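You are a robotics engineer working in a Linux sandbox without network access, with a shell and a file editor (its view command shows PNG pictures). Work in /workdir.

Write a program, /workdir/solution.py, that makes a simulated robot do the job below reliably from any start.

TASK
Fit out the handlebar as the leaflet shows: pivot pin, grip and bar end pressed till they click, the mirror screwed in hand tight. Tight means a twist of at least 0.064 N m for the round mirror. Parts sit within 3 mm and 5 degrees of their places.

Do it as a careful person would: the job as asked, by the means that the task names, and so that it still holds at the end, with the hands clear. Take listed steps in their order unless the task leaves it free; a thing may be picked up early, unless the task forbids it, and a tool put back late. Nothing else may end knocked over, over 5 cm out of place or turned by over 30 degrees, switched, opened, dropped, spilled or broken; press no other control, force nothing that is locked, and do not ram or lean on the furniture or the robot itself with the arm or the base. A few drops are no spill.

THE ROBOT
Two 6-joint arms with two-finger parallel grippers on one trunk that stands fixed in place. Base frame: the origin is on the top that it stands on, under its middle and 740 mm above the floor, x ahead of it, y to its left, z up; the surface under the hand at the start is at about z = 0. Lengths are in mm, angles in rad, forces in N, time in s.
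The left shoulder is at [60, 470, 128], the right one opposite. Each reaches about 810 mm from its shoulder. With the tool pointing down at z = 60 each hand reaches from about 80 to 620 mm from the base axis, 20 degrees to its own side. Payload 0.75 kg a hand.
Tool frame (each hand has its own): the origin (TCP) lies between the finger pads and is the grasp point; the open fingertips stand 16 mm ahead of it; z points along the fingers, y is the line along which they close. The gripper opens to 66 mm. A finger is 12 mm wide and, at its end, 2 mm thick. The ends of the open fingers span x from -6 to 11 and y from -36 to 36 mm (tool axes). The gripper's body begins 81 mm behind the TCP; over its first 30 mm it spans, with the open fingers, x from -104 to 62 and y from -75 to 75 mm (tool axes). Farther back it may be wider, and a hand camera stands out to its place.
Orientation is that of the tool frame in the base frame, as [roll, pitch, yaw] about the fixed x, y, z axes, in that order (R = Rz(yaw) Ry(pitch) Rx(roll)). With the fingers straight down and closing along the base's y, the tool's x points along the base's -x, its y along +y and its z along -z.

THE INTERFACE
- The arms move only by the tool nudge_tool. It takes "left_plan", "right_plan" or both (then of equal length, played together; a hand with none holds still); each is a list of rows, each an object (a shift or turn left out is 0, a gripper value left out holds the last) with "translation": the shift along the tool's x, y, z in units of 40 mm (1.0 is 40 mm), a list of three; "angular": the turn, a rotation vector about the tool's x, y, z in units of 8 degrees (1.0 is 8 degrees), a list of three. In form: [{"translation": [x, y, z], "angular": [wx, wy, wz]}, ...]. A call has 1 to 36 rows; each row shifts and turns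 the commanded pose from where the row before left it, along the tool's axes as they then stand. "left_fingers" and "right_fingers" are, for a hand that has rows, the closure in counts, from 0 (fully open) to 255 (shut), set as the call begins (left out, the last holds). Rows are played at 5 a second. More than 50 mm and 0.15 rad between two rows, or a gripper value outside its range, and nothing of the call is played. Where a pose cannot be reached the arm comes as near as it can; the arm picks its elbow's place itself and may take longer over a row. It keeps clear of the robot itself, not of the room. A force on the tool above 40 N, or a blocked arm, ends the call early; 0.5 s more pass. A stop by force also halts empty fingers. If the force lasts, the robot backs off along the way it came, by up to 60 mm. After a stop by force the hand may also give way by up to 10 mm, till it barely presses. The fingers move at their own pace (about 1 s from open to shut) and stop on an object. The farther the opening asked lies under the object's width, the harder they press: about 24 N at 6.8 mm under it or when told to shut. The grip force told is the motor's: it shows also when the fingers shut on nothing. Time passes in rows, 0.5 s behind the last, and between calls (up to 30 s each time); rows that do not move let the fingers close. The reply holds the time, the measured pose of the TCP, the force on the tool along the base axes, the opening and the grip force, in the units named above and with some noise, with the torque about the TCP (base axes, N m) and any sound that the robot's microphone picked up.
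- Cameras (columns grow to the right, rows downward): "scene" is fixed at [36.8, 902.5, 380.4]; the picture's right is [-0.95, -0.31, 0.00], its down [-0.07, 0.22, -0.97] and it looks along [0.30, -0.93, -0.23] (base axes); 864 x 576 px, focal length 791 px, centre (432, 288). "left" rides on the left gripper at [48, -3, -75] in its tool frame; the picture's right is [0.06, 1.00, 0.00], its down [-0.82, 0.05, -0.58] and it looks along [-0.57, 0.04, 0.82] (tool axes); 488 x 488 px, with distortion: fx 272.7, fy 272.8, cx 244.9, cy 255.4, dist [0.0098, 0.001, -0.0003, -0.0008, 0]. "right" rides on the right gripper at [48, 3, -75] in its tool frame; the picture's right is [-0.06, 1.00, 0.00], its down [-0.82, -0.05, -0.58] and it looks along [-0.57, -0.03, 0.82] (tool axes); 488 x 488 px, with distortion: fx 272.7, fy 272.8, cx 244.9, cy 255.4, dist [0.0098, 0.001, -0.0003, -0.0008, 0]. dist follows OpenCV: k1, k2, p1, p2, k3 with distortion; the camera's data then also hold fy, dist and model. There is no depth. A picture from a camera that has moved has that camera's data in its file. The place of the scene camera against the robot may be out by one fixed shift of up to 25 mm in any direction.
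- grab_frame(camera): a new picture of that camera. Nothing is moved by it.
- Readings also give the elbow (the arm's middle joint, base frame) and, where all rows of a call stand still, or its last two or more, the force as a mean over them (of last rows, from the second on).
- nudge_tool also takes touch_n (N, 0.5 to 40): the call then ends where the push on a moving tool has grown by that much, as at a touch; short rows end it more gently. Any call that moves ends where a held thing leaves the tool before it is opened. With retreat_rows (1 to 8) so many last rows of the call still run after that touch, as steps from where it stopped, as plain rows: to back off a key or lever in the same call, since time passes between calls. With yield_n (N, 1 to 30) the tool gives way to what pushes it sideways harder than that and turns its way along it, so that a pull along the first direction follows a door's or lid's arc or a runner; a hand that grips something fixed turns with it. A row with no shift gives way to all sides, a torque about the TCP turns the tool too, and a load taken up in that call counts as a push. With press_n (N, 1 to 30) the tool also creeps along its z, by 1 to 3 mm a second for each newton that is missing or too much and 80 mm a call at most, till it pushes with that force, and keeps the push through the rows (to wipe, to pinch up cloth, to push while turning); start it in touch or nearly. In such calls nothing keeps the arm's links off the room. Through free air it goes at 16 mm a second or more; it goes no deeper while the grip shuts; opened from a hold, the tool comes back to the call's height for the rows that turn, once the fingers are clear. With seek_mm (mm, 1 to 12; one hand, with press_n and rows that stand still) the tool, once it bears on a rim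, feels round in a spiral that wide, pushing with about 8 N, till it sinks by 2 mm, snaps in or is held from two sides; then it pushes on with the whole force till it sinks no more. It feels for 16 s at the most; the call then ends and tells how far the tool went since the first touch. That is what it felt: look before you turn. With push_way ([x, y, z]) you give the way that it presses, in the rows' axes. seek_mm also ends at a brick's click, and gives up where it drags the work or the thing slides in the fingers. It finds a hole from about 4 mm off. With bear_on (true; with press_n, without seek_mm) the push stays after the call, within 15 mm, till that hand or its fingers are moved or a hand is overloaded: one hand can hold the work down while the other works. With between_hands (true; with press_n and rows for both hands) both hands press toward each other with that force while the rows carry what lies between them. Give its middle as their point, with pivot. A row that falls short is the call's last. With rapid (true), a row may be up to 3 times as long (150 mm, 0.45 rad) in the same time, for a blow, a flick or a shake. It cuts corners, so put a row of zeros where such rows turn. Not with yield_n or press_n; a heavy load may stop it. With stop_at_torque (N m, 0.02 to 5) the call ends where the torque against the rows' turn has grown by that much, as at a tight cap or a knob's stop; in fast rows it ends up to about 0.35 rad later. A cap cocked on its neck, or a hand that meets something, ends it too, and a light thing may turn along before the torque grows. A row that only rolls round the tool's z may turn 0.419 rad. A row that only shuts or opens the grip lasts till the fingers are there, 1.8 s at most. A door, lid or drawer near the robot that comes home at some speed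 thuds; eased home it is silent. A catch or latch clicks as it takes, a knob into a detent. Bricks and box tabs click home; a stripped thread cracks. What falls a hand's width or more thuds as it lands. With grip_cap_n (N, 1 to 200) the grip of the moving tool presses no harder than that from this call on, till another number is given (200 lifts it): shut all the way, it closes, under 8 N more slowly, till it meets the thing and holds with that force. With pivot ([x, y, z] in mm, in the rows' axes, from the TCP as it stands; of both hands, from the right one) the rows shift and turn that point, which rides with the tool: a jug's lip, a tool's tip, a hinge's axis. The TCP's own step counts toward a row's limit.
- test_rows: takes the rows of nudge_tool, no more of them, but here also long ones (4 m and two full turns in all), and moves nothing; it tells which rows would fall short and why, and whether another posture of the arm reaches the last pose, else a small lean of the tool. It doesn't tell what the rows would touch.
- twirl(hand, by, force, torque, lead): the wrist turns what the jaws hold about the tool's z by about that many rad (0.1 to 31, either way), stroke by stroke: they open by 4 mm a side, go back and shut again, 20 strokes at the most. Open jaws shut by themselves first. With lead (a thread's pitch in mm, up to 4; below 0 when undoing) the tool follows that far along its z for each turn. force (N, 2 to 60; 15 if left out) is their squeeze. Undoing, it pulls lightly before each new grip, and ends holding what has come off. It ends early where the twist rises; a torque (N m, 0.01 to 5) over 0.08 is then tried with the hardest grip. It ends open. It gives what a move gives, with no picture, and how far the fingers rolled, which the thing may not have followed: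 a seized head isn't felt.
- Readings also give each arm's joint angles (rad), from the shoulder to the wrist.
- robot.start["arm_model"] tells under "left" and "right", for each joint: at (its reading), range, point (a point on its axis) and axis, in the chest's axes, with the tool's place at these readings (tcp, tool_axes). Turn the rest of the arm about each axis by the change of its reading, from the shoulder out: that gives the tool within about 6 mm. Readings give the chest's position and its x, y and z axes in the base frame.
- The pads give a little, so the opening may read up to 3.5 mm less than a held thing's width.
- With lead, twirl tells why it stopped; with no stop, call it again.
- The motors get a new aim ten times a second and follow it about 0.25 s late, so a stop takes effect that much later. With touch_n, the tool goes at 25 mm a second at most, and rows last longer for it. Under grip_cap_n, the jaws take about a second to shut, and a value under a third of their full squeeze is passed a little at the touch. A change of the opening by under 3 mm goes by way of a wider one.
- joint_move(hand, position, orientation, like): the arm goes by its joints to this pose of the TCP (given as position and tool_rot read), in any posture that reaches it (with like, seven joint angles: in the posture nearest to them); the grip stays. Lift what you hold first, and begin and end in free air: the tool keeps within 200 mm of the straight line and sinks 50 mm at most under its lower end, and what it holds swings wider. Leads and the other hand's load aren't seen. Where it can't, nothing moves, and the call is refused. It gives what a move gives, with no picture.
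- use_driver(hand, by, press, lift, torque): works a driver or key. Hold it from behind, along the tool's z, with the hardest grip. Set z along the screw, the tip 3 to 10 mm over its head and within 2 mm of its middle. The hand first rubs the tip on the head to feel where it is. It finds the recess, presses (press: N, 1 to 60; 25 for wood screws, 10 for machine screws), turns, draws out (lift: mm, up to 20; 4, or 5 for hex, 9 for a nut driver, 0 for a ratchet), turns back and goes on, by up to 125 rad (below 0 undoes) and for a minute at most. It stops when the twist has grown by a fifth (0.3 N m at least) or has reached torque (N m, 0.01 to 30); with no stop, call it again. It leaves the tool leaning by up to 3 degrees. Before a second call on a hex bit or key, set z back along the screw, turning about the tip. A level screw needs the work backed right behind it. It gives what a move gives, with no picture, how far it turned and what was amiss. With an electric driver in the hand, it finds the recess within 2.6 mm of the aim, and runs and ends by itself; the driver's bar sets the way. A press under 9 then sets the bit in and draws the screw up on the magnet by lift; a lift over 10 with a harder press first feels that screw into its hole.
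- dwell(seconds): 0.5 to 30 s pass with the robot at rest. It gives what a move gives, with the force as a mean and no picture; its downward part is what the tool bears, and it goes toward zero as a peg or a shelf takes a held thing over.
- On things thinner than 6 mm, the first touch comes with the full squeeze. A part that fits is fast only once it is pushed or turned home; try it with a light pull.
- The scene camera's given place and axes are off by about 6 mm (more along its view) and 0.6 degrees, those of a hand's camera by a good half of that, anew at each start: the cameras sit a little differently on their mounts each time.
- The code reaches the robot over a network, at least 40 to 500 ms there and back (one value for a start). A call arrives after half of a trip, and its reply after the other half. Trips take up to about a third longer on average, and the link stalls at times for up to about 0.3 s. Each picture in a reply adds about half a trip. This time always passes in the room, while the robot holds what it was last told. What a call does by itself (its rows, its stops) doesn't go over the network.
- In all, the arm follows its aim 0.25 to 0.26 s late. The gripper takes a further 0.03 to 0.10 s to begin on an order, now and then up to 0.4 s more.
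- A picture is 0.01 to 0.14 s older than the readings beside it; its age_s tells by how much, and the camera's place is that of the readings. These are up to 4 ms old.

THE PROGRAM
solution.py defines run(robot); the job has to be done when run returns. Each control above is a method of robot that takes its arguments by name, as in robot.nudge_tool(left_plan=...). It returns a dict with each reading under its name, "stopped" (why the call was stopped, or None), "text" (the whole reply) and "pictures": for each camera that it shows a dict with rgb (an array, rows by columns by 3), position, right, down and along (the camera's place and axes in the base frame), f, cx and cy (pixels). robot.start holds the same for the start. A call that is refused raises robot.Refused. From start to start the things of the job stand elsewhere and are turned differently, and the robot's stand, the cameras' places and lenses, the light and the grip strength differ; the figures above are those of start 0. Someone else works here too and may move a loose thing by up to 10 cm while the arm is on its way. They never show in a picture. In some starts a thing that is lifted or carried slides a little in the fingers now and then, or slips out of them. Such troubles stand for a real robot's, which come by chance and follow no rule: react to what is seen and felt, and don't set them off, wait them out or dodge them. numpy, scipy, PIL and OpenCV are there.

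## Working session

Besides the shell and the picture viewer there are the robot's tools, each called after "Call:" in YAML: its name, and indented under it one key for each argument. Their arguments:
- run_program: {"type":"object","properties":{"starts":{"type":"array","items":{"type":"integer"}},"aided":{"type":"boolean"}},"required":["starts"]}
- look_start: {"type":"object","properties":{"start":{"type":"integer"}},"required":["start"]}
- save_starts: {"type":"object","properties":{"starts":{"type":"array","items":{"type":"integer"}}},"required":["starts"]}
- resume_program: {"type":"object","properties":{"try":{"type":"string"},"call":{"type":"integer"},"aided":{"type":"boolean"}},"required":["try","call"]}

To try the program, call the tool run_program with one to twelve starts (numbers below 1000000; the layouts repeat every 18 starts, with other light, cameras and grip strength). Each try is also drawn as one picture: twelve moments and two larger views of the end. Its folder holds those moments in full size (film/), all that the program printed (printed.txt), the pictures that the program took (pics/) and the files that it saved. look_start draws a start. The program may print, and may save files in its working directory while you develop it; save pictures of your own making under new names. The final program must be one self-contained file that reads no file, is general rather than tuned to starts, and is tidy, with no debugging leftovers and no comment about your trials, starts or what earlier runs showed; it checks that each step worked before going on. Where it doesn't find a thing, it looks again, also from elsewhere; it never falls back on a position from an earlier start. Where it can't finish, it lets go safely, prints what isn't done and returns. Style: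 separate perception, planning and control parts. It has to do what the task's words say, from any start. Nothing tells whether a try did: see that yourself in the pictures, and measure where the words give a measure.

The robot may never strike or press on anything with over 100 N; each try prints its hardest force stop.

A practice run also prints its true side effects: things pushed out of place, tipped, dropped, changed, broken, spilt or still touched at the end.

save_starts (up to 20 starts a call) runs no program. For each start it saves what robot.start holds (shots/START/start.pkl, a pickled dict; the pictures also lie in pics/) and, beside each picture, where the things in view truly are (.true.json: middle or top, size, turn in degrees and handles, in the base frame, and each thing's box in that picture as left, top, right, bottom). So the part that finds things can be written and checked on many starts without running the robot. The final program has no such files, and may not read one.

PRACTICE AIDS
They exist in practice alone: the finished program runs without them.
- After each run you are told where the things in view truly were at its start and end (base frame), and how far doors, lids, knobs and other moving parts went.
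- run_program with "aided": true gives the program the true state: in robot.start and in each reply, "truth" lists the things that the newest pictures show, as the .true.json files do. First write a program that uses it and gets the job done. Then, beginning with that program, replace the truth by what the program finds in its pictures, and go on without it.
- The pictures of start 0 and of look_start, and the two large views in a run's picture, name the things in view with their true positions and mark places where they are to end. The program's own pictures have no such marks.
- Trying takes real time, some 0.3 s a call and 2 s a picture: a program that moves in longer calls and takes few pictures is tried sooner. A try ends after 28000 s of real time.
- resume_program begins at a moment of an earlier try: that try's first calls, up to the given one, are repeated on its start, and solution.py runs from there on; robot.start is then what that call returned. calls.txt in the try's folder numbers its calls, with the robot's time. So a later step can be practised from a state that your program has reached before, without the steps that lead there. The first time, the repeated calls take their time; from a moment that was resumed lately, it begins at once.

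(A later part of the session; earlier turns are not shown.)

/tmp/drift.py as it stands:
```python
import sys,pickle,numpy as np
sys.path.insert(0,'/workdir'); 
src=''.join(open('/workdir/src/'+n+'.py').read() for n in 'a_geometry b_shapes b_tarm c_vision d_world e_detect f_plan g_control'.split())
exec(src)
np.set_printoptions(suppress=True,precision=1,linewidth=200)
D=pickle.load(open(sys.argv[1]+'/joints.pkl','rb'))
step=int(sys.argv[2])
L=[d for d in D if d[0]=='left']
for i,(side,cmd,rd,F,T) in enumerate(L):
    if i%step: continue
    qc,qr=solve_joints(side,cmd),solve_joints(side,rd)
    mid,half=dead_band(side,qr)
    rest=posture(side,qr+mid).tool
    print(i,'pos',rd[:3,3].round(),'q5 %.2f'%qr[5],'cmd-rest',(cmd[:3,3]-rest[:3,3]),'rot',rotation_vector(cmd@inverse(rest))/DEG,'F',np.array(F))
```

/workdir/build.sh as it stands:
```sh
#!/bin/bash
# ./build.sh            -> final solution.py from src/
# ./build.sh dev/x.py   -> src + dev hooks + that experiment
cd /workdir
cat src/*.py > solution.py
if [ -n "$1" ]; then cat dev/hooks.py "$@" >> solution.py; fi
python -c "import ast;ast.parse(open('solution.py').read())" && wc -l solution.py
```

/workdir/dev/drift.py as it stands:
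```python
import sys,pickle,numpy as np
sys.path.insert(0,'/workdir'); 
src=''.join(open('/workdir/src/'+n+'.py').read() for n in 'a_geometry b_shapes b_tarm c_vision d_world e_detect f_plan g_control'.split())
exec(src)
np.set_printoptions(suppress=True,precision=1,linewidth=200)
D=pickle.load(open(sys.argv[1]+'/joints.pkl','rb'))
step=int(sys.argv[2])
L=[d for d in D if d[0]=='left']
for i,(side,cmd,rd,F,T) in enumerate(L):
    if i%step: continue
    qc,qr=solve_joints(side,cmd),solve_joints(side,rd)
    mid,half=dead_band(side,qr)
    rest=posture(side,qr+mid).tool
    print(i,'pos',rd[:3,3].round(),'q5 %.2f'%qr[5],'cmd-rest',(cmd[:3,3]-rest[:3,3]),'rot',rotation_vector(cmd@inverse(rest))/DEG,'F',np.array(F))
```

Call:
run_program:
  starts: [88,91,95,98,99]

```text
start 88: the program ran to its end; ended at 1086 s after 524 calls; force stops 0; side effects: none; picture: runs/040_start88/film.png
truly, at the start (base frame, mm): handlebar stub middle [234.0, -5.0, 57.0], turned 165.0 degrees; brake lever middle [300.0, 422.0, 15.0], turned 167.0 degrees; blue thrust ring middle [138.0, -237.0, 30.0], turned -42.0 degrees; throttle tube middle [224.0, -278.0, 31.0], turned -60.0 degrees; pivot pin middle [365.0, 231.0, 26.0], turned 126.0 degrees; hand grip middle [307.0, -259.0, 35.0], turned 111.0 degrees; red bar end middle [160.0, -336.0, 29.0], turned 103.0 degrees; round mirror middle [373.0, 310.0, 95.0], turned -100.0 degrees; grip board middle [244.0, -274.0, 12.0], turned -77.0 degrees; handlebar leaflet middle [573.0, 47.0, 133.0], turned -91.0 degrees; lever board middle [288.0, 325.0, 17.0], turned -100.0 degrees
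truly, at the end (base frame, mm): handlebar stub middle [240.0, 19.0, 57.0], turned -86.0 degrees; brake lever middle [300.0, 422.0, 15.0], turned 167.0 degrees; blue thrust ring middle [138.0, -237.0, 30.0], turned -42.0 degrees; throttle tube middle [224.0, -278.0, 31.0], turned -60.0 degrees; pivot pin middle [365.0, 231.0, 26.0], turned 126.0 degrees; hand grip middle [307.0, -259.0, 35.0], turned 111.0 degrees; red bar end middle [160.0, -336.0, 29.0], turned 103.0 degrees; round mirror middle [236.0, 93.0, 185.0], turned -86.0 degrees; lever board middle [288.0, 325.0, 17.0], turned -100.0 degrees; grip board middle [244.0, -274.0, 12.0], turned -77.0 degrees
[126] entered at -0.1 d 5.1 wrist 0.40 depth 5.4
[128] pulled to d 6.3
fit the mirror: the mirror is tight but looks the wrong way
[257] unscrew from facing -14.8
[380] unscrewed, d 40.8
[402] entered at -0.6 d 5.4 wrist 0.39 depth 7.0
[522] facing -0.6
The handlebar is fitted out.

start 91: the program ran to its end; ended at 1130 s after 493 calls; force stops 0; side effects: none; picture: runs/040_start91/film.png
truly, at the start (base frame, mm): handlebar stub middle [270.0, -20.0, 57.0], turned 126.0 degrees; brake lever middle [154.0, 292.0, 12.0], turned 21.0 degrees; blue thrust ring middle [199.0, -270.0, 30.0], turned -62.0 degrees; throttle tube middle [265.0, -340.0, 31.0], turned -81.0 degrees; pivot pin middle [300.0, 403.0, 26.0], turned 30.0 degrees; hand grip middle [349.0, -351.0, 35.0], turned 90.0 degrees; red bar end middle [185.0, -371.0, 29.0], turned 82.0 degrees; round mirror middle [342.0, 315.0, 95.0], turned -84.0 degrees; grip board middle [285.0, -343.0, 12.0], turned -98.0 degrees; handlebar leaflet middle [556.0, 44.0, 133.0], turned -85.0 degrees; lever board middle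 [257.0, 305.0, 17.0], turned -84.0 degrees
truly, at the end (base frame, mm): handlebar stub middle [257.0, -5.0, 57.0], turned -99.0 degrees; brake lever middle [154.0, 292.0, 12.0], turned 21.0 degrees; blue thrust ring middle [199.0, -270.0, 30.0], turned -62.0 degrees; throttle tube middle [265.0, -340.0, 31.0], turned -81.0 degrees; pivot pin middle [300.0, 403.0, 26.0], turned 30.0 degrees; hand grip middle [349.0, -351.0, 35.0], turned 90.0 degrees; red bar end middle [185.0, -371.0, 29.0], turned 82.0 degrees; round mirror middle [269.0, 68.0, 185.0], turned -99.0 degrees; grip board middle [285.0, -343.0, 12.0], turned -98.0 degrees; lever board middle [257.0, 305.0, 17.0], turned -84.0 degrees
[87] entered at -0.3 d 5.0 wrist 0.60 depth 5.0
[89] pulled to d 9.9
fit the mirror: the mirror is tight but looks the wrong way
[231] unscrew from facing -14.4
[355] unscrewed, d 42.0
[377] entered at 0.3 d 5.2 wrist 0.61 depth 7.7
[491] facing -0.2
The handlebar is fitted out.

start 95: the program ran to its end; ended at 1029 s after 469 calls; force stops 0; side effects: none; picture: runs/040_start95/film.png
truly, at the start (base frame, mm): handlebar stub middle [378.0, 99.0, 57.0], turned -8.0 degrees; brake lever middle [348.0, 365.0, 24.0], turned 101.0 degrees; blue thrust ring middle [250.0, -280.0, 30.0], turned -33.0 degrees; throttle tube middle [341.0, -308.0, 31.0], turned -52.0 degrees; pivot pin middle [526.0, 302.0, 17.0], turned 145.0 degrees; hand grip middle [420.0, -277.0, 35.0], turned 119.0 degrees; red bar end middle [287.0, -375.0, 29.0], turned 111.0 degrees; round mirror middle [464.0, 312.0, 95.0], turned -90.0 degrees; grip board middle [360.0, -302.0, 12.0], turned -69.0 degrees; lever board middle [378.0, 312.0, 17.0], turned -90.0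 degrees; handlebar leaflet middle [675.0, 43.0, 133.0], turned -89.0 degrees
truly, at the end (base frame, mm): handlebar stub middle [252.0, -12.0, 57.0], turned -85.0 degrees; brake lever middle [348.0, 365.0, 24.0], turned 100.0 degrees; blue thrust ring middle [250.0, -280.0, 30.0], turned -33.0 degrees; throttle tube middle [341.0, -308.0, 31.0], turned -52.0 degrees; pivot pin middle [526.0, 302.0, 17.0], turned 145.0 degrees; hand grip middle [420.0, -277.0, 35.0], turned 119.0 degrees; red bar end middle [287.0, -375.0, 29.0], turned 111.0 degrees; round mirror middle [246.0, 62.0, 185.0], turned -84.0 degrees; grip board middle [360.0, -302.0, 12.0], turned -69.0 degrees; lever board middle [377.0, 312.0, 17.0], turned -90.0 degrees
[80] entered at 0.4 d 4.6 wrist 0.31 depth 6.0
[82] pulled to d 7.9
fit the mirror: the mirror is tight but looks the wrong way
[212] unscrew from facing -14.0
[328] unscrewed, d 42.7
[353] entered at 0.9 d 5.2 wrist 0.31 depth 7.0
[467] facing 0.1
The handlebar is fitted out.

start 98: the program ran to its end; ended at 1134 s after 503 calls; force stops 0; side effects: none; picture: runs/040_start98/film.png
truly, at the start (base frame, mm): handlebar stub middle [321.0, -41.0, 57.0], turned 45.0 degrees; brake lever middle [156.0, 257.0, 6.0], turned -65.0 degrees; throttle tube middle [343.0, -355.0, 31.0], turned -78.0 degrees; pivot pin middle [296.0, 122.0, 17.0], turned 130.0 degrees; hand grip middle [427.0, -362.0, 35.0], turned 93.0 degrees; red bar end middle [264.0, -391.0, 29.0], turned 85.0 degrees; round mirror middle [435.0, 292.0, 95.0], turned -89.0 degrees; grip board middle [363.0, -357.0, 12.0], turned -95.0 degrees; lever board middle [349.0, 290.0, 17.0], turned -89.0 degrees; washing basket middle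 [393.0, 784.0, 43.0], turned -90.0 degrees; teal t-shirt middle [515.0, 792.0, 38.0], its own corners (two of the hem, then the upper outer ends) [[387.0, 841.0, 6.0], [457.0, 684.0, 6.0], [534.0, 711.0, 18.0], [478.0, 845.0, 5.0]], the middle of its top edge [558.0, 710.0, 8.0], 13% lying open; teal t-shirt middle [263.0, 782.0, 40.0], its own corners (two of the hem, then the upper outer ends) [[328.0, 802.0, 6.0], [316.0, 812.0, 6.0], [348.0, 777.0, 5.0], [299.0, 897.0, 44.0]], the middle of its top edge [215.0, 814.0, 80.0], 12% lying open
truly, at the end (base frame, mm): handlebar stub middle [232.0, -12.0, 57.0], turned -76.0 degrees; brake lever middle [156.0, 257.0, 6.0], turned -65.0 degrees; blue thrust ring middle [273.0, -289.0, 30.0], turned -59.0 degrees; throttle tube middle [343.0, -355.0, 31.0], turned -78.0 degrees; pivot pin middle [296.0, 122.0, 17.0], turned 130.0 degrees; hand grip middle [427.0, -362.0, 35.0], turned 93.0 degrees; red bar end middle [264.0, -391.0, 29.0], turned 85.0 degrees; round mirror middle [215.0, 60.0, 185.0], turned -76.0 degrees; grip board middle [363.0, -357.0, 12.0], turned -95.0 degrees; lever board middle [350.0, 290.0, 17.0], turned -89.0 degrees
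[113] entered at 0.5 d 4.7 wrist 0.11 depth -1.0
[115] pulled to d 9.8
fit the mirror: the mirror is tight but looks the wrong way
[253] unscrew from facing -15.5
[369] unscrewed, d 40.2
[395] entered at 0.7 d 4.9 wrist 0.12 depth 6.6
[501] facing 0.1
The handlebar is fitted out.

start 99: the program ran to its end; ended at 1075 s after 528 calls; force stops 0; side effects: none; picture: runs/040_start99/film.png
truly, at the start (base frame, mm): handlebar stub middle [424.0, -39.0, 57.0], turned 96.0 degrees; brake lever middle [254.0, 391.0, 14.0], turned -34.0 degrees; blue thrust ring middle [277.0, -287.0, 30.0], turned -58.0 degrees; throttle tube middle [348.0, -351.0, 31.0], turned -76.0 degrees; pivot pin middle [299.0, 28.0, 17.0], turned -50.0 degrees; hand grip middle [433.0, -356.0, 35.0], turned 95.0 degrees; red bar end middle [270.0, -389.0, 29.0], turned 86.0 degrees; round mirror middle [423.0, 316.0, 95.0], turned -100.0 degrees; grip board middle [368.0, -353.0, 12.0], turned -94.0 degrees; lever board middle [339.0, 332.0, 17.0], turned -100.0 degrees; washing basket middle [393.0, 784.0, 43.0], turned -90.0 degrees; teal t-shirt middle [515.0, 792.0, 38.0], its own corners (two of the hem, then the upper outer ends) [[387.0, 841.0, 6.0], [457.0, 684.0, 6.0], [534.0, 711.0, 18.0], [478.0, 845.0, 5.0]], the middle of its top edge [558.0, 710.0, 8.0], 13% lying open; teal t-shirt middle [263.0, 782.0, 40.0], its own corners (two of the hem, then the upper outer ends) [[328.0, 802.0, 6.0], [316.0, 812.0, 6.0], [348.0, 777.0, 5.0], [299.0, 897.0, 44.0]], the middle of its top edge [215.0, 814.0, 80.0], 12% lying open
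truly, at the end (base frame, mm): handlebar stub middle [216.0, -14.0, 57.0], turned -80.0 degrees; brake lever middle [254.0, 391.0, 14.0], turned -34.0 degrees; blue thrust ring middle [277.0, -287.0, 30.0], turned -58.0 degrees; throttle tube middle [348.0, -351.0, 31.0], turned -76.0 degrees; pivot pin middle [299.0, 28.0, 17.0], turned -50.0 degrees; hand grip middle [433.0, -356.0, 35.0], turned 95.0 degrees; red bar end middle [270.0, -389.0, 29.0], turned 86.0 degrees; round mirror middle [204.0, 59.0, 185.0], turned -80.0 degrees; lever board middle [339.0, 332.0, 17.0], turned -100.0 degrees; grip board middle [368.0, -353.0, 12.0], turned -94.0 degrees
[123] entered at 0.3 d 4.8 wrist 0.17 depth 5.0
[125] pulled to d 7.0
fit the mirror: the mirror is tight but looks the wrong way
[263] unscrew from facing -15.5
[386] unscrewed, d 43.4
[412] entered at 0.5 d 5.0 wrist 0.16 depth 6.2
[526] facing -0.2
The handlebar is fitted out.
```

```bash
cd /workdir; cp -r src /tmp/src_040; ./build.sh; python dev/names.py solution.py | grep -v "unused local"; grep -n -i "start [0-9]\|run 0\|trial\|debug\|truth\|open(" solution.py | head; for s in 88 91; do python /tmp/drift.py runs/040_start$s 1 | grep -E " 2[6-9][0-9]\.\] q5" | awk 'NR%8==0' | cut -c1-130; done
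```

```text
2834 solution.py
unused globals []
unused methods []
long lines []
67 pos [237.  94. 281.] q5 -0.39 cmd-rest [-0.2  0.1 -1.6] rot [0.4 0.  0.2] F [ 0.7 -1.5  1. ]
131 pos [240.  94. 276.] q5 0.66 cmd-rest [-0.9  0.2 -0.7] rot [ 0.3  0.  -0.3] F [ 2.4 -6.5  4.9]
203 pos [237.  97. 283.] q5 1.57 cmd-rest [-0.  -1.3 -2.6] rot [ 0.3  0.1 -0.1] F [-2.5  4.7 -4. ]
281 pos [236.  94. 280.] q5 -0.39 cmd-rest [ 0.8 -0.5 -2.7] rot [0.3 0.3 0.3] F [-0.4  1.4 -1.2]
83 pos [271.  80. 280.] q5 -0.39 cmd-rest [ 0.9 -0.6 -3. ] rot [0.3 0.4 0.1] F [-0.2  0.2  1.3]
143 pos [271.  78. 277.] q5 1.58 cmd-rest [ 0.6 -0.4 -0.9] rot [ 0.1  0.  -0.1] F [-2.9  6.2 -5.2]
235 pos [271.  78. 275.] q5 -1.57 cmd-rest [ 0.2 -0.   2. ] rot [-0.3 -0.1 -0. ] F [-0.1  2.  -3.5]
300 pos [271.  79. 280.] q5 -0.39 cmd-rest [ 0.6 -1.3 -3.8] rot [0.3 0.2 0.2] F [ 0.1 -0.6  1.7]
```

Call:
run_program:
  starts: [300,301,302,303,304,305,306,307,308,309,310,311]

```text
start 300: the program ran to its end; ended at 1192 s after 542 calls; force stops 0; side effects: none; picture: runs/041_start300/film.png
truly, at the start (base frame, mm): handlebar stub middle [350.0, -8.0, 57.0], turned 95.0 degrees; brake lever middle [255.0, 261.0, 15.0], turned -24.0 degrees; blue thrust ring middle [178.0, -352.0, 30.0], turned -42.0 degrees; throttle tube middle [265.0, -394.0, 31.0], turned -60.0 degrees; pivot pin middle [175.0, 131.0, 17.0], turned -22.0 degrees; hand grip middle [347.0, -375.0, 35.0], turned 111.0 degrees; red bar end middle [200.0, -452.0, 29.0], turned 102.0 degrees; round mirror middle [387.0, 295.0, 95.0], turned -92.0 degrees; grip board middle [284.0, -390.0, 12.0], turned -78.0 degrees; lever board middle [301.0, 298.0, 17.0], turned -92.0 degrees; teal t-shirt middle [213.0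, 732.0, 40.0], its own corners (two of the hem, then the upper outer ends) [[278.0, 752.0, 6.0], [266.0, 762.0, 6.0], [298.0, 727.0, 5.0], [249.0, 847.0, 44.0]], the middle of its top edge [165.0, 764.0, 80.0], 12% lying open; washing basket middle [343.0, 734.0, 43.0], turned -90.0 degrees; teal t-shirt middle [465.0, 742.0, 38.0], its own corners (two of the hem, then the upper outer ends) [[337.0, 791.0, 6.0], [407.0, 634.0, 6.0], [484.0, 661.0, 18.0], [428.0, 795.0, 5.0]], the middle of its top edge [508.0, 660.0, 8.0], 13% lying open
truly, at the end (base frame, mm): handlebar stub middle [271.0, -10.0, 57.0], turned -93.0 degrees; brake lever middle [321.0, -13.0, 83.0], turned -93.0 degrees; blue thrust ring middle [273.0, 14.0, 85.0], turned -3.0 degrees; throttle tube middle [270.0, -48.0, 85.0], turned -2.0 degrees; pivot pin middle [311.0, 61.0, 90.0], turned 53.0 degrees; hand grip middle [270.0, -53.0, 85.0], turned 1.0 degrees; red bar end middle [267.0, -110.0, 85.0], turned -2.0 degrees; round mirror middle [276.0, 64.0, 185.0], turned -93.0 degrees; grip board middle [286.0, -390.0, 12.0], turned -78.0 degrees; lever board middle [301.0, 298.0, 17.0], turned -92.0 degrees; washing basket middle [343.0, 734.0, 43.0], turned -90.0 degrees
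The handlebar is fitted out.

start 301: the program ran to its end; ended at 1220 s after 711 calls; force stops 0; side effects: none; picture: runs/041_start301/film.png
truly, at the start (base frame, mm): handlebar stub middle [297.0, -26.0, 57.0], turned -136.0 degrees; brake lever middle [198.0, 349.0, 14.0], turned 67.0 degrees; blue thrust ring middle [181.0, -261.0, 30.0], turned -52.0 degrees; throttle tube middle [259.0, -317.0, 31.0], turned -70.0 degrees; pivot pin middle [355.0, 140.0, 17.0], turned -8.0 degrees; hand grip middle [344.0, -312.0, 35.0], turned 101.0 degrees; red bar end middle [186.0, -363.0, 29.0], turned 93.0 degrees; round mirror middle [374.0, 311.0, 95.0], turned -81.0 degrees; grip board middle [279.0, -316.0, 12.0], turned -87.0 degrees; lever board middle [289.0, 299.0, 17.0], turned -81.0 degrees; teal t-shirt middle [465.0, 742.0, 38.0], its own corners (two of the hem, then the upper outer ends) [[337.0, 791.0, 6.0], [407.0, 634.0, 6.0], [484.0, 661.0, 18.0], [428.0, 795.0, 5.0]], the middle of its top edge [508.0, 660.0, 8.0], 13% lying open; washing basket middle [343.0, 734.0, 43.0], turned -90.0 degrees; teal t-shirt middle [213.0, 732.0, 40.0], its own corners (two of the hem, then the upper outer ends) [[278.0, 752.0, 6.0], [266.0, 762.0, 6.0], [298.0, 727.0, 5.0], [249.0, 847.0, 44.0]], the middle of its top edge [165.0, 764.0, 80.0], 12% lying open
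truly, at the end (base frame, mm): handlebar stub middle [259.0, -12.0, 57.0], turned -85.0 degrees; brake lever middle [309.0, -8.0, 83.0], turned -86.0 degrees; blue thrust ring middle [257.0, 11.0, 85.0], turned -175.0 degrees; throttle tube middle [263.0, -51.0, 85.0], turned 6.0 degrees; pivot pin middle [289.0, 63.0, 90.0], turned 44.0 degrees; hand grip middle [263.0, -55.0, 85.0], turned 12.0 degrees; red bar end middle [268.0, -112.0, 85.0], turned 6.0 degrees; round mirror middle [254.0, 62.0, 185.0], turned -85.0 degrees; grip board middle [281.0, -316.0, 12.0], turned -87.0 degrees; lever board middle [289.0, 299.0, 17.0], turned -81.0 degrees; washing basket middle [343.0, 734.0, 43.0], turned -90.0 degrees
fit the brake lever: a move ended early (stopped in row 8 (left hand): the held thing left the tool; the commanded pose is now the measured one)
fit the brake lever: a move ended early (stopped in row 9 (left hand): the held thing left the tool; the commanded pose is now the measured one)
The handlebar is fitted out.

start 302: the program ran to its end; ended at 1008 s after 536 calls; force stops 0; side effects: none; picture: runs/041_start302/film.png
truly, at the start (base frame, mm): handlebar stub middle [273.0, -34.0, 57.0], turned -140.0 degrees; brake lever middle [190.0, 301.0, 14.0], turned 133.0 degrees; blue thrust ring middle [197.0, -340.0, 30.0], turned -53.0 degrees; throttle tube middle [273.0, -398.0, 31.0], turned -72.0 degrees; hand grip middle [358.0, -396.0, 35.0], turned 99.0 degrees; red bar end middle [199.0, -442.0, 29.0], turned 91.0 degrees; round mirror middle [403.0, 282.0, 95.0], turned -88.0 degrees; grip board middle [293.0, -398.0, 12.0], turned -89.0 degrees; lever board middle [317.0, 279.0, 17.0], turned -88.0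 degrees; handlebar leaflet middle [579.0, -122.0, 133.0], turned -91.0 degrees; teal t-shirt middle [213.0, 732.0, 40.0], its own corners (two of the hem, then the upper outer ends) [[278.0, 752.0, 6.0], [266.0, 762.0, 6.0], [298.0, 727.0, 5.0], [249.0, 847.0, 44.0]], the middle of its top edge [165.0, 764.0, 80.0], 12% lying open; washing basket middle [343.0, 734.0, 43.0], turned -90.0 degrees; teal t-shirt middle [465.0, 742.0, 38.0], its own corners (two of the hem, then the upper outer ends) [[337.0, 791.0, 6.0], [407.0, 634.0, 6.0], [484.0, 661.0, 18.0], [428.0, 795.0, 5.0]], the middle of its top edge [508.0, 660.0, 8.0], 13% lying open
truly, at the end (base frame, mm): handlebar stub middle [250.0, -9.0, 57.0], turned -92.0 degrees; brake lever middle [300.0, -12.0, 83.0], turned -93.0 degrees; blue thrust ring middle [251.0, 14.0, 85.0], turned -2.0 degrees; throttle tube middle [249.0, -48.0, 85.0], turned 177.0 degrees; pivot pin middle [289.0, 62.0, 90.0], turned 87.0 degrees; hand grip middle [249.0, -52.0, 85.0], turned 176.0 degrees; red bar end middle [246.0, -109.0, 85.0], turned -2.0 degrees; round mirror middle [254.0, 65.0, 185.0], turned -93.0 degrees; grip board middle [295.0, -398.0, 12.0], turned -89.0 degrees; lever board middle [317.0, 279.0, 17.0], turned -88.0 degrees; handlebar leaflet middle [579.0, -122.0, 133.0], turned -91.0 degrees; teal t-shirt middle [213.0, 732.0, 40.0], its own corners (two of the hem, then the upper outer ends) [[278.0, 752.0, 6.0], [266.0, 762.0, 6.0], [298.0, 727.0, 5.0], [249.0, 847.0, 44.0]], the middle of its top edge [165.0, 764.0, 80.0], 12% lying open; washing basket middle [343.0, 734.0, 43.0], turned -90.0 degrees
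The handlebar is fitted out.

start 303: the program ran to its end; ended at 867 s after 502 calls; force stops 0; side effects: none; picture: runs/041_start303/film.png
truly, at the start (base frame, mm): handlebar stub middle [359.0, -52.0, 57.0], turned -32.0 degrees; brake lever middle [392.0, 400.0, 15.0], turned -91.0 degrees; blue thrust ring middle [257.0, -254.0, 30.0], turned -63.0 degrees; throttle tube middle [322.0, -324.0, 31.0], turned -81.0 degrees; pivot pin middle [263.0, 365.0, 26.0], turned 121.0 degrees; hand grip middle [406.0, -336.0, 35.0], turned 90.0 degrees; red bar end middle [242.0, -355.0, 29.0], turned 81.0 degrees; round mirror middle [443.0, 308.0, 95.0], turned -111.0 degrees; grip board middle [342.0, -328.0, 12.0], turned -99.0 degrees; lever board middle [362.0, 339.0, 17.0], turned -111.0 degrees; handlebar leaflet middle [651.0, -53.0, 133.0], turned -92.0 degrees
truly, at the end (base frame, mm): handlebar stub middle [253.0, -16.0, 57.0], turned -86.0 degrees; brake lever middle [303.0, -13.0, 83.0], turned -87.0 degrees; blue thrust ring middle [252.0, 8.0, 85.0], turned -176.0 degrees; throttle tube middle [256.0, -54.0, 85.0], turned -177.0 degrees; pivot pin middle [285.0, 58.0, 90.0], turned 155.0 degrees; hand grip middle [256.0, -59.0, 85.0], turned -179.0 degrees; red bar end middle [260.0, -116.0, 85.0], turned 8.0 degrees; round mirror middle [249.0, 58.0, 185.0], turned -86.0 degrees; grip board middle [343.0, -328.0, 12.0], turned -99.0 degrees; lever board middle [362.0, 339.0, 17.0], turned -111.0 degrees
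The handlebar is fitted out.

start 304: the program ran to its end; ended at 919 s after 522 calls; force stops 0; side effects: none; picture: runs/041_start304/film.png
truly, at the start (base frame, mm): handlebar stub middle [234.0, -5.0, 57.0], turned 165.0 degrees; brake lever middle [300.0, 422.0, 15.0], turned 167.0 degrees; blue thrust ring middle [138.0, -237.0, 30.0], turned -42.0 degrees; throttle tube middle [224.0, -278.0, 31.0], turned -60.0 degrees; pivot pin middle [365.0, 231.0, 26.0], turned 126.0 degrees; hand grip middle [307.0, -259.0, 35.0], turned 111.0 degrees; red bar end middle [160.0, -336.0, 29.0], turned 103.0 degrees; round mirror middle [373.0, 310.0, 95.0], turned -100.0 degrees; grip board middle [244.0, -274.0, 12.0], turned -77.0 degrees; handlebar leaflet middle [573.0, 47.0, 133.0], turned -91.0 degrees; lever board middle [288.0, 325.0, 17.0], turned -100.0 degrees
truly, at the end (base frame, mm): handlebar stub middle [236.0, 11.0, 57.0], turned -80.0 degrees; brake lever middle [286.0, 19.0, 83.0], turned -81.0 degrees; blue thrust ring middle [232.0, 34.0, 85.0], turned -170.0 degrees; throttle tube middle [243.0, -27.0, 85.0], turned 11.0 degrees; pivot pin middle [259.0, 88.0, 90.0], turned 90.0 degrees; hand grip middle [244.0, -32.0, 85.0], turned 18.0 degrees; red bar end middle [254.0, -87.0, 85.0], turned 11.0 degrees; round mirror middle [224.0, 84.0, 185.0], turned -80.0 degrees; lever board middle [288.0, 325.0, 17.0], turned -100.0 degrees; grip board middle [245.0, -274.0, 12.0], turned -77.0 degrees
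The handlebar is fitted out.

start 305: the program ran to its end; ended at 1050 s after 534 calls; force stops 0; side effects: none; picture: runs/041_start305/film.png
truly, at the start (base frame, mm): handlebar stub middle [233.0, -33.0, 57.0], turned -53.0 degrees; brake lever middle [413.0, 140.0, 11.0], turned -86.0 degrees; blue thrust ring middle [231.0, -294.0, 30.0], turned -55.0 degrees; throttle tube middle [306.0, -354.0, 31.0], turned -73.0 degrees; pivot pin middle [140.0, 273.0, 17.0], turned -117.0 degrees; hand grip middle [391.0, -354.0, 35.0], turned 98.0 degrees; red bar end middle [231.0, -396.0, 29.0], turned 90.0 degrees; round mirror middle [415.0, 307.0, 95.0], turned -89.0 degrees; lever board middle [329.0, 305.0, 17.0], turned -89.0 degrees; grip board middle [326.0, -355.0, 12.0], turned -90.0 degrees; teal t-shirt middle [213.0, 782.0, 40.0], its own corners (two of the hem, then the upper outer ends) [[278.0, 802.0, 6.0], [266.0, 812.0, 6.0], [298.0, 777.0, 5.0], [249.0, 897.0, 44.0]], the middle of its top edge [165.0, 814.0, 80.0], 12% lying open; washing basket middle [343.0, 784.0, 43.0], turned -90.0 degrees
truly, at the end (base frame, mm): handlebar stub middle [251.0, -8.0, 57.0], turned -87.0 degrees; brake lever middle [300.0, -6.0, 83.0], turned -88.0 degrees; blue thrust ring middle [250.0, 15.0, 85.0], turned 3.0 degrees; throttle tube middle [253.0, -47.0, 85.0], turned -178.0 degrees; pivot pin middle [283.0, 66.0, 90.0], turned -54.0 degrees; hand grip middle [253.0, -51.0, 85.0], turned -178.0 degrees; red bar end middle [255.0, -108.0, 85.0], turned 22.0 degrees; round mirror middle [248.0, 66.0, 185.0], turned -87.0 degrees; grip board middle [327.0, -355.0, 12.0], turned -90.0 degrees; lever board middle [329.0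, 305.0, 17.0], turned -89.0 degrees
The handlebar is fitted out.

start 306: the program ran to its end; ended at 1032 s after 575 calls; force stops 0; side effects: none; picture: runs/041_start306/film.png
truly, at the start (base frame, mm): handlebar stub middle [308.0, -34.0, 57.0], turned 89.0 degrees; brake lever middle [171.0, 174.0, 6.0], turned 118.0 degrees; blue thrust ring middle [230.0, -299.0, 30.0], turned -61.0 degrees; throttle tube middle [297.0, -367.0, 31.0], turned -80.0 degrees; pivot pin middle [323.0, 168.0, 17.0], turned 3.0 degrees; hand grip middle [381.0, -376.0, 35.0], turned 91.0 degrees; red bar end middle [217.0, -400.0, 29.0], turned 83.0 degrees; round mirror middle [384.0, 302.0, 95.0], turned -77.0 degrees; grip board middle [317.0, -370.0, 12.0], turned -97.0 degrees; lever board middle [300.0, 283.0, 17.0], turned -77.0 degrees; teal t-shirt middle [213.0, 732.0, 40.0], its own corners (two of the hem, then the upper outer ends) [[278.0, 752.0, 6.0], [266.0, 762.0, 6.0], [298.0, 727.0, 5.0], [249.0, 847.0, 44.0]], the middle of its top edge [165.0, 764.0, 80.0], 12% lying open; washing basket middle [343.0, 734.0, 43.0], turned -90.0 degrees; teal t-shirt middle [465.0, 742.0, 38.0], its own corners (two of the hem, then the upper outer ends) [[337.0, 791.0, 6.0], [407.0, 634.0, 6.0], [484.0, 661.0, 18.0], [428.0, 795.0, 5.0]], the middle of its top edge [508.0, 660.0, 8.0], 13% lying open
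truly, at the end (base frame, mm): handlebar stub middle [259.0, -38.0, 57.0], turned -77.0 degrees; brake lever middle [307.0, -28.0, 82.0], turned -79.0 degrees; blue thrust ring middle [254.0, -15.0, 85.0], turned -167.0 degrees; throttle tube middle [268.0, -75.0, 85.0], turned -167.0 degrees; pivot pin middle [279.0, 40.0, 90.0], turned 63.0 degrees; hand grip middle [269.0, -80.0, 85.0], turned -168.0 degrees; red bar end middle [281.0, -136.0, 85.0], turned 16.0 degrees; round mirror middle [244.0, 35.0, 185.0], turned -77.0 degrees; grip board middle [318.0, -370.0, 12.0], turned -97.0 degrees; lever board middle [300.0, 283.0, 17.0], turned -77.0 degrees
The handlebar is fitted out.

start 307: the program ran to its end; ended at 1054 s after 525 calls; force stops 0; side effects: none; picture: runs/041_start307/film.png
truly, at the start (base frame, mm): handlebar stub middle [270.0, -20.0, 57.0], turned 126.0 degrees; brake lever middle [154.0, 292.0, 12.0], turned 21.0 degrees; blue thrust ring middle [199.0, -270.0, 30.0], turned -62.0 degrees; throttle tube middle [265.0, -340.0, 31.0], turned -81.0 degrees; pivot pin middle [300.0, 403.0, 26.0], turned 30.0 degrees; hand grip middle [349.0, -351.0, 35.0], turned 90.0 degrees; red bar end middle [185.0, -371.0, 29.0], turned 82.0 degrees; round mirror middle [342.0, 315.0, 95.0], turned -84.0 degrees; grip board middle [285.0, -343.0, 12.0], turned -98.0 degrees; handlebar leaflet middle [556.0, 44.0, 133.0], turned -85.0 degrees; lever board middle [257.0, 305.0, 17.0], turned -84.0 degrees
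truly, at the end (base frame, mm): handlebar stub middle [256.0, -4.0, 57.0], turned -99.0 degrees; brake lever middle [304.0, -13.0, 83.0], turned -100.0 degrees; blue thrust ring middle [259.0, 19.0, 85.0], turned 171.0 degrees; throttle tube middle [249.0, -42.0, 85.0], turned 166.0 degrees; pivot pin middle [303.0, 61.0, 91.0], turned -58.0 degrees; hand grip middle [248.0, -47.0, 85.0], turned 36.0 degrees; red bar end middle [239.0, -103.0, 85.0], turned -9.0 degrees; round mirror middle [269.0, 69.0, 185.0], turned -99.0 degrees; grip board middle [287.0, -343.0, 12.0], turned -98.0 degrees; lever board middle [256.0, 305.0, 17.0], turned -84.0 degrees
The handlebar is fitted out.

start 308: the program ran to its end; ended at 1129 s after 547 calls; force stops 0; side effects: none; picture: runs/041_start308/film.png
truly, at the start (base frame, mm): handlebar stub middle [389.0, -33.0, 57.0], turned -172.0 degrees; brake lever middle [231.0, 328.0, 12.0], turned 179.0 degrees; blue thrust ring middle [303.0, -232.0, 30.0], turned -73.0 degrees; throttle tube middle [355.0, -312.0, 31.0], turned -91.0 degrees; pivot pin middle [267.0, 144.0, 17.0], turned -106.0 degrees; hand grip middle [436.0, -338.0, 35.0], turned 80.0 degrees; red bar end middle [271.0, -329.0, 29.0], turned 72.0 degrees; round mirror middle [462.0, 322.0, 95.0], turned -93.0 degrees; grip board middle [374.0, -319.0, 12.0], turned -108.0 degrees; lever board middle [376.0, 326.0, 17.0], turned -93.0 degrees; teal t-shirt middle [263.0, 782.0, 40.0], its own corners (two of the hem, then the upper outer ends) [[328.0, 802.0, 6.0], [316.0, 812.0, 6.0], [348.0, 777.0, 5.0], [299.0, 897.0, 44.0]], the middle of its top edge [215.0, 814.0, 80.0], 12% lying open; washing basket middle [393.0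, 784.0, 43.0], turned -90.0 degrees
truly, at the end (base frame, mm): handlebar stub middle [245.0, -19.0, 57.0], turned -87.0 degrees; brake lever middle [293.0, -18.0, 82.0], turned -89.0 degrees; blue thrust ring middle [244.0, 5.0, 85.0], turned -177.0 degrees; throttle tube middle [246.0, -57.0, 85.0], turned 3.0 degrees; pivot pin middle [277.0, 55.0, 90.0], turned 17.0 degrees; hand grip middle [246.0, -62.0, 85.0], turned 178.0 degrees; red bar end middle [249.0, -119.0, 85.0], turned 165.0 degrees; round mirror middle [242.0, 55.0, 185.0], turned -88.0 degrees; lever board middle [376.0, 326.0, 17.0], turned -93.0 degrees; grip board middle [375.0, -319.0, 12.0], turned -108.0 degrees
turn the stub to the arms: the stub is not where it was slid to
The handlebar is fitted out.

start 309: the program ran to its end; ended at 912 s after 505 calls; force stops 0; side effects: none; picture: runs/041_start309/film.png
truly, at the start (base frame, mm): handlebar stub middle [291.0, -20.0, 57.0], turned -164.0 degrees; brake lever middle [160.0, 159.0, 6.0], turned -169.0 degrees; blue thrust ring middle [229.0, -300.0, 30.0], turned -50.0 degrees; throttle tube middle [309.0, -353.0, 31.0], turned -68.0 degrees; hand grip middle [393.0, -345.0, 35.0], turned 103.0 degrees; red bar end middle [237.0, -402.0, 29.0], turned 95.0 degrees; round mirror middle [415.0, 339.0, 95.0], turned -84.0 degrees; grip board middle [329.0, -352.0, 12.0], turned -85.0 degrees; lever board middle [329.0, 330.0, 17.0], turned -84.0 degrees; teal t-shirt middle [465.0, 792.0, 38.0], its own corners (two of the hem, then the upper outer ends) [[337.0, 841.0, 6.0], [407.0, 684.0, 6.0], [484.0, 711.0, 18.0], [428.0, 845.0, 5.0]], the middle of its top edge [508.0, 710.0, 8.0], 13%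 lying open; washing basket middle [343.0, 784.0, 43.0], turned -90.0 degrees; teal t-shirt middle [213.0, 782.0, 40.0], its own corners (two of the hem, then the upper outer ends) [[278.0, 802.0, 6.0], [266.0, 812.0, 6.0], [298.0, 777.0, 5.0], [249.0, 897.0, 44.0]], the middle of its top edge [165.0, 814.0, 80.0], 12% lying open
truly, at the end (base frame, mm): handlebar stub middle [260.0, -21.0, 57.0], turned -90.0 degrees; brake lever middle [309.0, -22.0, 83.0], turned -91.0 degrees; blue thrust ring middle [260.0, 2.0, 85.0], turned -180.0 degrees; throttle tube middle [260.0, -60.0, 85.0], turned 179.0 degrees; pivot pin middle [296.0, 51.0, 90.0], turned -58.0 degrees; hand grip middle [260.0, -64.0, 85.0], turned 3.0 degrees; red bar end middle [260.0, -121.0, 85.0], turned 5.0 degrees; round mirror middle [261.0, 53.0, 185.0], turned -90.0 degrees; grip board middle [330.0, -352.0, 12.0], turned -85.0 degrees; lever board middle [329.0, 330.0, 17.0], turned -84.0 degrees
The handlebar is fitted out.

start 310: the program ran to its end; ended at 913 s after 506 calls; force stops 0; side effects: none; picture: runs/041_start310/film.png
truly, at the start (base frame, mm): handlebar stub middle [275.0, -51.0, 57.0], turned -146.0 degrees; brake lever middle [301.0, 270.0, 22.0], turned -55.0 degrees; blue thrust ring middle [201.0, -306.0, 30.0], turned -49.0 degrees; throttle tube middle [281.0, -358.0, 31.0], turned -67.0 degrees; pivot pin middle [183.0, 99.0, 17.0], turned -53.0 degrees; hand grip middle [366.0, -349.0, 35.0], turned 104.0 degrees; red bar end middle [211.0, -408.0, 29.0], turned 95.0 degrees; round mirror middle [407.0, 269.0, 95.0], turned -101.0 degrees; grip board middle [301.0, -357.0, 12.0], turned -85.0 degrees; lever board middle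 [323.0, 285.0, 17.0], turned -101.0 degrees; teal t-shirt middle [213.0, 732.0, 40.0], its own corners (two of the hem, then the upper outer ends) [[278.0, 752.0, 6.0], [266.0, 762.0, 6.0], [298.0, 727.0, 5.0], [249.0, 847.0, 44.0]], the middle of its top edge [165.0, 764.0, 80.0], 12% lying open; washing basket middle [343.0, 734.0, 43.0], turned -90.0 degrees; teal t-shirt middle [465.0, 742.0, 38.0], its own corners (two of the hem, then the upper outer ends) [[337.0, 791.0, 6.0], [407.0, 634.0, 6.0], [484.0, 661.0, 18.0], [428.0, 795.0, 5.0]], the middle of its top edge [508.0, 660.0, 8.0], 13% lying open
truly, at the end (base frame, mm): handlebar stub middle [264.0, -5.0, 57.0], turned -98.0 degrees; brake lever middle [313.0, -12.0, 82.0], turned -99.0 degrees; blue thrust ring middle [267.0, 19.0, 85.0], turned -8.0 degrees; throttle tube middle [259.0, -43.0, 85.0], turned 171.0 degrees; pivot pin middle [309.0, 62.0, 90.0], turned -2.0 degrees; hand grip middle [258.0, -47.0, 85.0], turned 169.0 degrees; red bar end middle [250.0, -104.0, 85.0], turned -7.0 degrees; round mirror middle [275.0, 69.0, 185.0], turned -98.0 degrees; grip board middle [302.0, -356.0, 12.0], turned -85.0 degrees; lever board middle [323.0, 285.0, 17.0], turned -101.0 degrees
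The handlebar is fitted out.

start 311: the program ran to its end; ended at 910 s after 507 calls; force stops 0; side effects: none; picture: runs/041_start311/film.png
truly, at the start (base frame, mm): handlebar stub middle [378.0, 99.0, 57.0], turned -8.0 degrees; brake lever middle [348.0, 365.0, 24.0], turned 101.0 degrees; blue thrust ring middle [250.0, -280.0, 30.0], turned -33.0 degrees; throttle tube middle [341.0, -308.0, 31.0], turned -52.0 degrees; pivot pin middle [526.0, 302.0, 17.0], turned 145.0 degrees; hand grip middle [420.0, -277.0, 35.0], turned 119.0 degrees; red bar end middle [287.0, -375.0, 29.0], turned 111.0 degrees; round mirror middle [464.0, 312.0, 95.0], turned -90.0 degrees; grip board middle [360.0, -302.0, 12.0], turned -69.0 degrees; lever board middle [378.0, 312.0, 17.0], turned -90.0 degrees; handlebar leaflet middle [675.0, 43.0, 133.0], turned -89.0 degrees
truly, at the end (base frame, mm): handlebar stub middle [249.0, -8.0, 57.0], turned -85.0 degrees; brake lever middle [298.0, -4.0, 83.0], turned -86.0 degrees; blue thrust ring middle [247.0, 15.0, 85.0], turned -175.0 degrees; throttle tube middle [252.0, -46.0, 85.0], turned 11.0 degrees; pivot pin middle [279.0, 67.0, 90.0], turned -165.0 degrees; hand grip middle [252.0, -51.0, 85.0], turned 140.0 degrees; red bar end middle [257.0, -108.0, 85.0], turned 77.0 degrees; round mirror middle [244.0, 66.0, 185.0], turned -85.0 degrees; grip board middle [361.0, -301.0, 12.0], turned -69.0 degrees; lever board middle [379.0, 312.0, 17.0], turned -90.0 degrees
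The handlebar is fitted out.
```

```bash
cd /workdir; cp solution.py /tmp/clean_041.py; cat dev/endcheck.py; ls runs/041_start301; cat > /tmp/end041.txt <<'EOF'
300|handlebar stub middle [271.0, -10.0, 57.0], turned -93.0 degrees; brake lever middle [321.0, -13.0, 83.0], turned -93.0 degrees; blue thrust ring middle [273.0, 14.0, 85.0], turned -3.0 degrees; throttle tube middle [270.0, -48.0, 85.0], turned -2.0 degrees; pivot pin middle [311.0, 61.0, 90.0], turned 53.0 degrees; hand grip middle [270.0, -53.0, 85.0], turned 1.0 degrees; red bar end middle [267.0, -110.0, 85.0], turned -2.0 degrees; round mirror middle [276.0, 64.0, 185.0], turned -93.0 degrees
301|handlebar stub middle [259.0, -12.0, 57.0], turned -85.0 degrees; brake lever middle [309.0, -8.0, 83.0], turned -86.0 degrees; blue thrust ring middle [257.0, 11.0, 85.0], turned -175.0 degrees; throttle tube middle [263.0, -51.0, 85.0], turned 6.0 degrees; pivot pin middle [289.0, 63.0, 90.0], turned 44.0 degrees; hand grip middle [263.0, -55.0, 85.0], turned 12.0 degrees; red bar end middle [268.0, -112.0, 85.0], turned 6.0 degrees; round mirror middle [254.0, 62.0, 185.0], turned -85.0 degrees
302|handlebar stub middle [250.0, -9.0, 57.0], turned -92.0 degrees; brake lever middle [300.0, -12.0, 83.0], turned -93.0 degrees; blue thrust ring middle [251.0, 14.0, 85.0], turned -2.0 degrees; throttle tube middle [249.0, -48.0, 85.0], turned 177.0 degrees; pivot pin middle [289.0, 62.0, 90.0], turned 87.0 degrees; hand grip middle [249.0, -52.0, 85.0], turned 176.0 degrees; red bar end middle [246.0, -109.0, 85.0], turned -2.0 degrees; round mirror middle [254.0, 65.0, 185.0], turned -93.0 degrees
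303|handlebar stub middle [253.0, -16.0, 57.0], turned -86.0 degrees; brake lever middle [303.0, -13.0, 83.0], turned -87.0 degrees; blue thrust ring middle [252.0, 8.0, 85.0], turned -176.0 degrees; throttle tube middle [256.0, -54.0, 85.0], turned -177.0 degrees; pivot pin middle [285.0, 58.0, 90.0], turned 155.0 degrees; hand grip middle [256.0, -59.0, 85.0], turned -179.0 degrees; red bar end middle [260.0, -116.0, 85.0], turned 8.0 degrees; round mirror middle [249.0, 58.0, 185.0], turned -86.0 degrees
304|handlebar stub middle [236.0, 11.0, 57.0], turned -80.0 degrees; brake lever middle [286.0, 19.0, 83.0], turned -81.0 degrees; blue thrust ring middle [232.0, 34.0, 85.0], turned -170.0 degrees; throttle tube middle [243.0, -27.0, 85.0], turned 11.0 degrees; pivot pin middle [259.0, 88.0, 90.0], turned 90.0 degrees; hand grip middle [244.0, -32.0, 85.0], turned 18.0 degrees; red bar end middle [254.0, -87.0, 85.0], turned 11.0 degrees; round mirror middle [224.0, 84.0, 185.0], turned -80.0 degrees
305|handlebar stub middle [251.0, -8.0, 57.0], turned -87.0 degrees; brake lever middle [300.0, -6.0, 83.0], turned -88.0 degrees; blue thrust ring middle [250.0, 15.0, 85.0], turned 3.0 degrees; throttle tube middle [253.0, -47.0, 85.0], turned -178.0 degrees; pivot pin middle [283.0, 66.0, 90.0], turned -54.0 degrees; hand grip middle [253.0, -51.0, 85.0], turned -178.0 degrees; red bar end middle [255.0, -108.0, 85.0], turned 22.0 degrees; round mirror middle [248.0, 66.0, 185.0], turned -87.0 degrees
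306|handlebar stub middle [259.0, -38.0, 57.0], turned -77.0 degrees; brake lever middle [307.0, -28.0, 82.0], turned -79.0 degrees; blue thrust ring middle [254.0, -15.0, 85.0], turned -167.0 degrees; throttle tube middle [268.0, -75.0, 85.0], turned -167.0 degrees; pivot pin middle [279.0, 40.0, 90.0], turned 63.0 degrees; hand grip middle [269.0, -80.0, 85.0], turned -168.0 degrees; red bar end middle [281.0, -136.0, 85.0], turned 16.0 degrees; round mirror middle [244.0, 35.0, 185.0], turned -77.0 degrees
307|handlebar stub middle [256.0, -4.0, 57.0], turned -99.0 degrees; brake lever middle [304.0, -13.0, 83.0], turned -100.0 degrees; blue thrust ring middle [259.0, 19.0, 85.0], turned 171.0 degrees; throttle tube middle [249.0, -42.0, 85.0], turned 166.0 degrees; pivot pin middle [303.0, 61.0, 91.0], turned -58.0 degrees; hand grip middle [248.0, -47.0, 85.0], turned 36.0 degrees; red bar end middle [239.0, -103.0, 85.0], turned -9.0 degrees; round mirror middle [269.0, 69.0, 185.0], turned -99.0 degrees
308|handlebar stub middle [245.0, -19.0, 57.0], turned -87.0 degrees; brake lever middle [293.0, -18.0, 82.0], turned -89.0 degrees; blue thrust ring middle [244.0, 5.0, 85.0], turned -177.0 degrees; throttle tube middle [246.0, -57.0, 85.0], turned 3.0 degrees; pivot pin middle [277.0, 55.0, 90.0], turned 17.0 degrees; hand grip middle [246.0, -62.0, 85.0], turned 178.0 degrees; red bar end middle [249.0, -119.0, 85.0], turned 165.0 degrees; round mirror middle [242.0, 55.0, 185.0], turned -88.0 degrees
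309|handlebar stub middle [260.0, -21.0, 57.0], turned -90.0 degrees; brake lever middle [309.0, -22.0, 83.0], turned -91.0 degrees; blue thrust ring middle [260.0, 2.0, 85.0], turned -180.0 degrees; throttle tube middle [260.0, -60.0, 85.0], turned 179.0 degrees; pivot pin middle [296.0, 51.0, 90.0], turned -58.0 degrees; hand grip middle [260.0, -64.0, 85.0], turned 3.0 degrees; red bar end middle [260.0, -121.0, 85.0], turned 5.0 degrees; round mirror middle [261.0, 53.0, 185.0], turned -90.0 degrees
310|handlebar stub middle [264.0, -5.0, 57.0], turned -98.0 degrees; brake lever middle [313.0, -12.0, 82.0], turned -99.0 degrees; blue thrust ring middle [267.0, 19.0, 85.0], turned -8.0 degrees; throttle tube middle [259.0, -43.0, 85.0], turned 171.0 degrees; pivot pin middle [309.0, 62.0, 90.0], turned -2.0 degrees; hand grip middle [258.0, -47.0, 85.0], turned 169.0 degrees; red bar end middle [250.0, -104.0, 85.0], turned -7.0 degrees; round mirror middle [275.0, 69.0, 185.0], turned -98.0 degrees
311|handlebar stub middle [249.0, -8.0, 57.0], turned -85.0 degrees; brake lever middle [298.0, -4.0, 83.0], turned -86.0 degrees; blue thrust ring middle [247.0, 15.0, 85.0], turned -175.0 degrees; throttle tube middle [252.0, -46.0, 85.0], turned 11.0 degrees; pivot pin middle [279.0, 67.0, 90.0], turned -165.0 degrees; hand grip middle [252.0, -51.0, 85.0], turned 140.0 degrees; red bar end middle [257.0, -108.0, 85.0], turned 77.0 degrees; round mirror middle [244.0, 66.0, 185.0], turned -85.0 degrees
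EOF
python dev/endcheck.py < /tmp/end041.txt
```

```text
"""Reads 'truly, at the end' lines from stdin, prints each part's miss in the stub's frame."""
import sys,re,numpy as np
GOOD={'brake lever':(0.5,49.5,83),'pivot pin':(-72,36,90),'blue thrust ring':(-23.5,0,85),'throttle tube':(38.5,0,85),'hand grip':(43,0,85),'red bar end':(100,0,85),'round mirror':(-74,0,185)}
for line in sys.stdin:
    if '|' not in line: continue
    tag,line=line.split('|',1)
    T={m[0].strip():(np.array(eval(m[1])),float(m[2])) for m in re.findall(r'([a-z ]+) middle (\[[^\]]*\]), turned (-?[\d.]+)',line)}
    p,y=T['handlebar stub']; c,s=np.cos(np.radians(y)),np.sin(np.radians(y)); out=[]
    for k,g in GOOD.items():
        if k not in T: out.append(k.split()[-1]+' -'); continue
        d=T[k][0]-[p[0],p[1],0]; r=np.array([c*d[0]+s*d[1],-s*d[0]+c*d[1],d[2]])
        out.append('%s %.1f'%(k.split()[-1],np.linalg.norm(r-g))+(' (%+d deg)'%((T[k][1]-y+180)%360-180) if k in('brake lever','round mirror') else ''))
    print(tag,'; '.join(out))
calls.txt
film
film.png
pics
printed.txt
solution.py
300 lever 0.6 (+0 deg); pin 1.0; ring 0.9; tube 1.1; grip 1.3; end 1.2; mirror 1.1 (+0 deg)
301 lever 0.7 (-1 deg); pin 0.4; ring 0.4; tube 0.9; grip 0.3; end 0.5; mirror 1.5 (+0 deg)
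302 lever 0.9 (-1 deg); pin 0.6; ring 0.5; tube 0.6; grip 0.5; end 0.5; mirror 1.4 (-1 deg)
303 lever 0.6 (-1 deg); pin 1.2; ring 0.8; tube 0.5; grip 0.1; end 0.2; mirror 1.2 (+0 deg)
304 lever 1.2 (-1 deg); pin 0.2; ring 0.2; tube 0.3; grip 0.8; end 0.8; mirror 0.9 (+0 deg)
305 lever 0.5 (-1 deg); pin 0.3; ring 0.5; tube 0.6; grip 0.3; end 1.2; mirror 0.9 (+0 deg)
306 lever 1.2 (-2 deg); pin 1.1; ring 0.3; tube 0.6; grip 0.3; end 0.7; mirror 1.9 (+0 deg)
307 lever 1.1 (-1 deg); pin 1.1; ring 0.7; tube 1.0; grip 1.4; end 1.4; mirror 1.4 (+0 deg)
308 lever 2.1 (-2 deg); pin 0.3; ring 0.6; tube 1.1; grip 1.3; end 1.2; mirror 0.9 (-1 deg)
309 lever 0.7 (-1 deg); pin 0.0; ring 0.5; tube 0.5; grip 0.0; end 0.0; mirror 1.0 (+0 deg)
310 lever 1.1 (-1 deg); pin 1.0; ring 0.8; tube 0.4; grip 0.6; end 0.1; mirror 1.0 (+0 deg)
311 lever 0.4 (-1 deg); pin 0.4; ring 0.4; tube 0.5; grip 0.8; end 0.8; mirror 1.5 (+0 deg)
```

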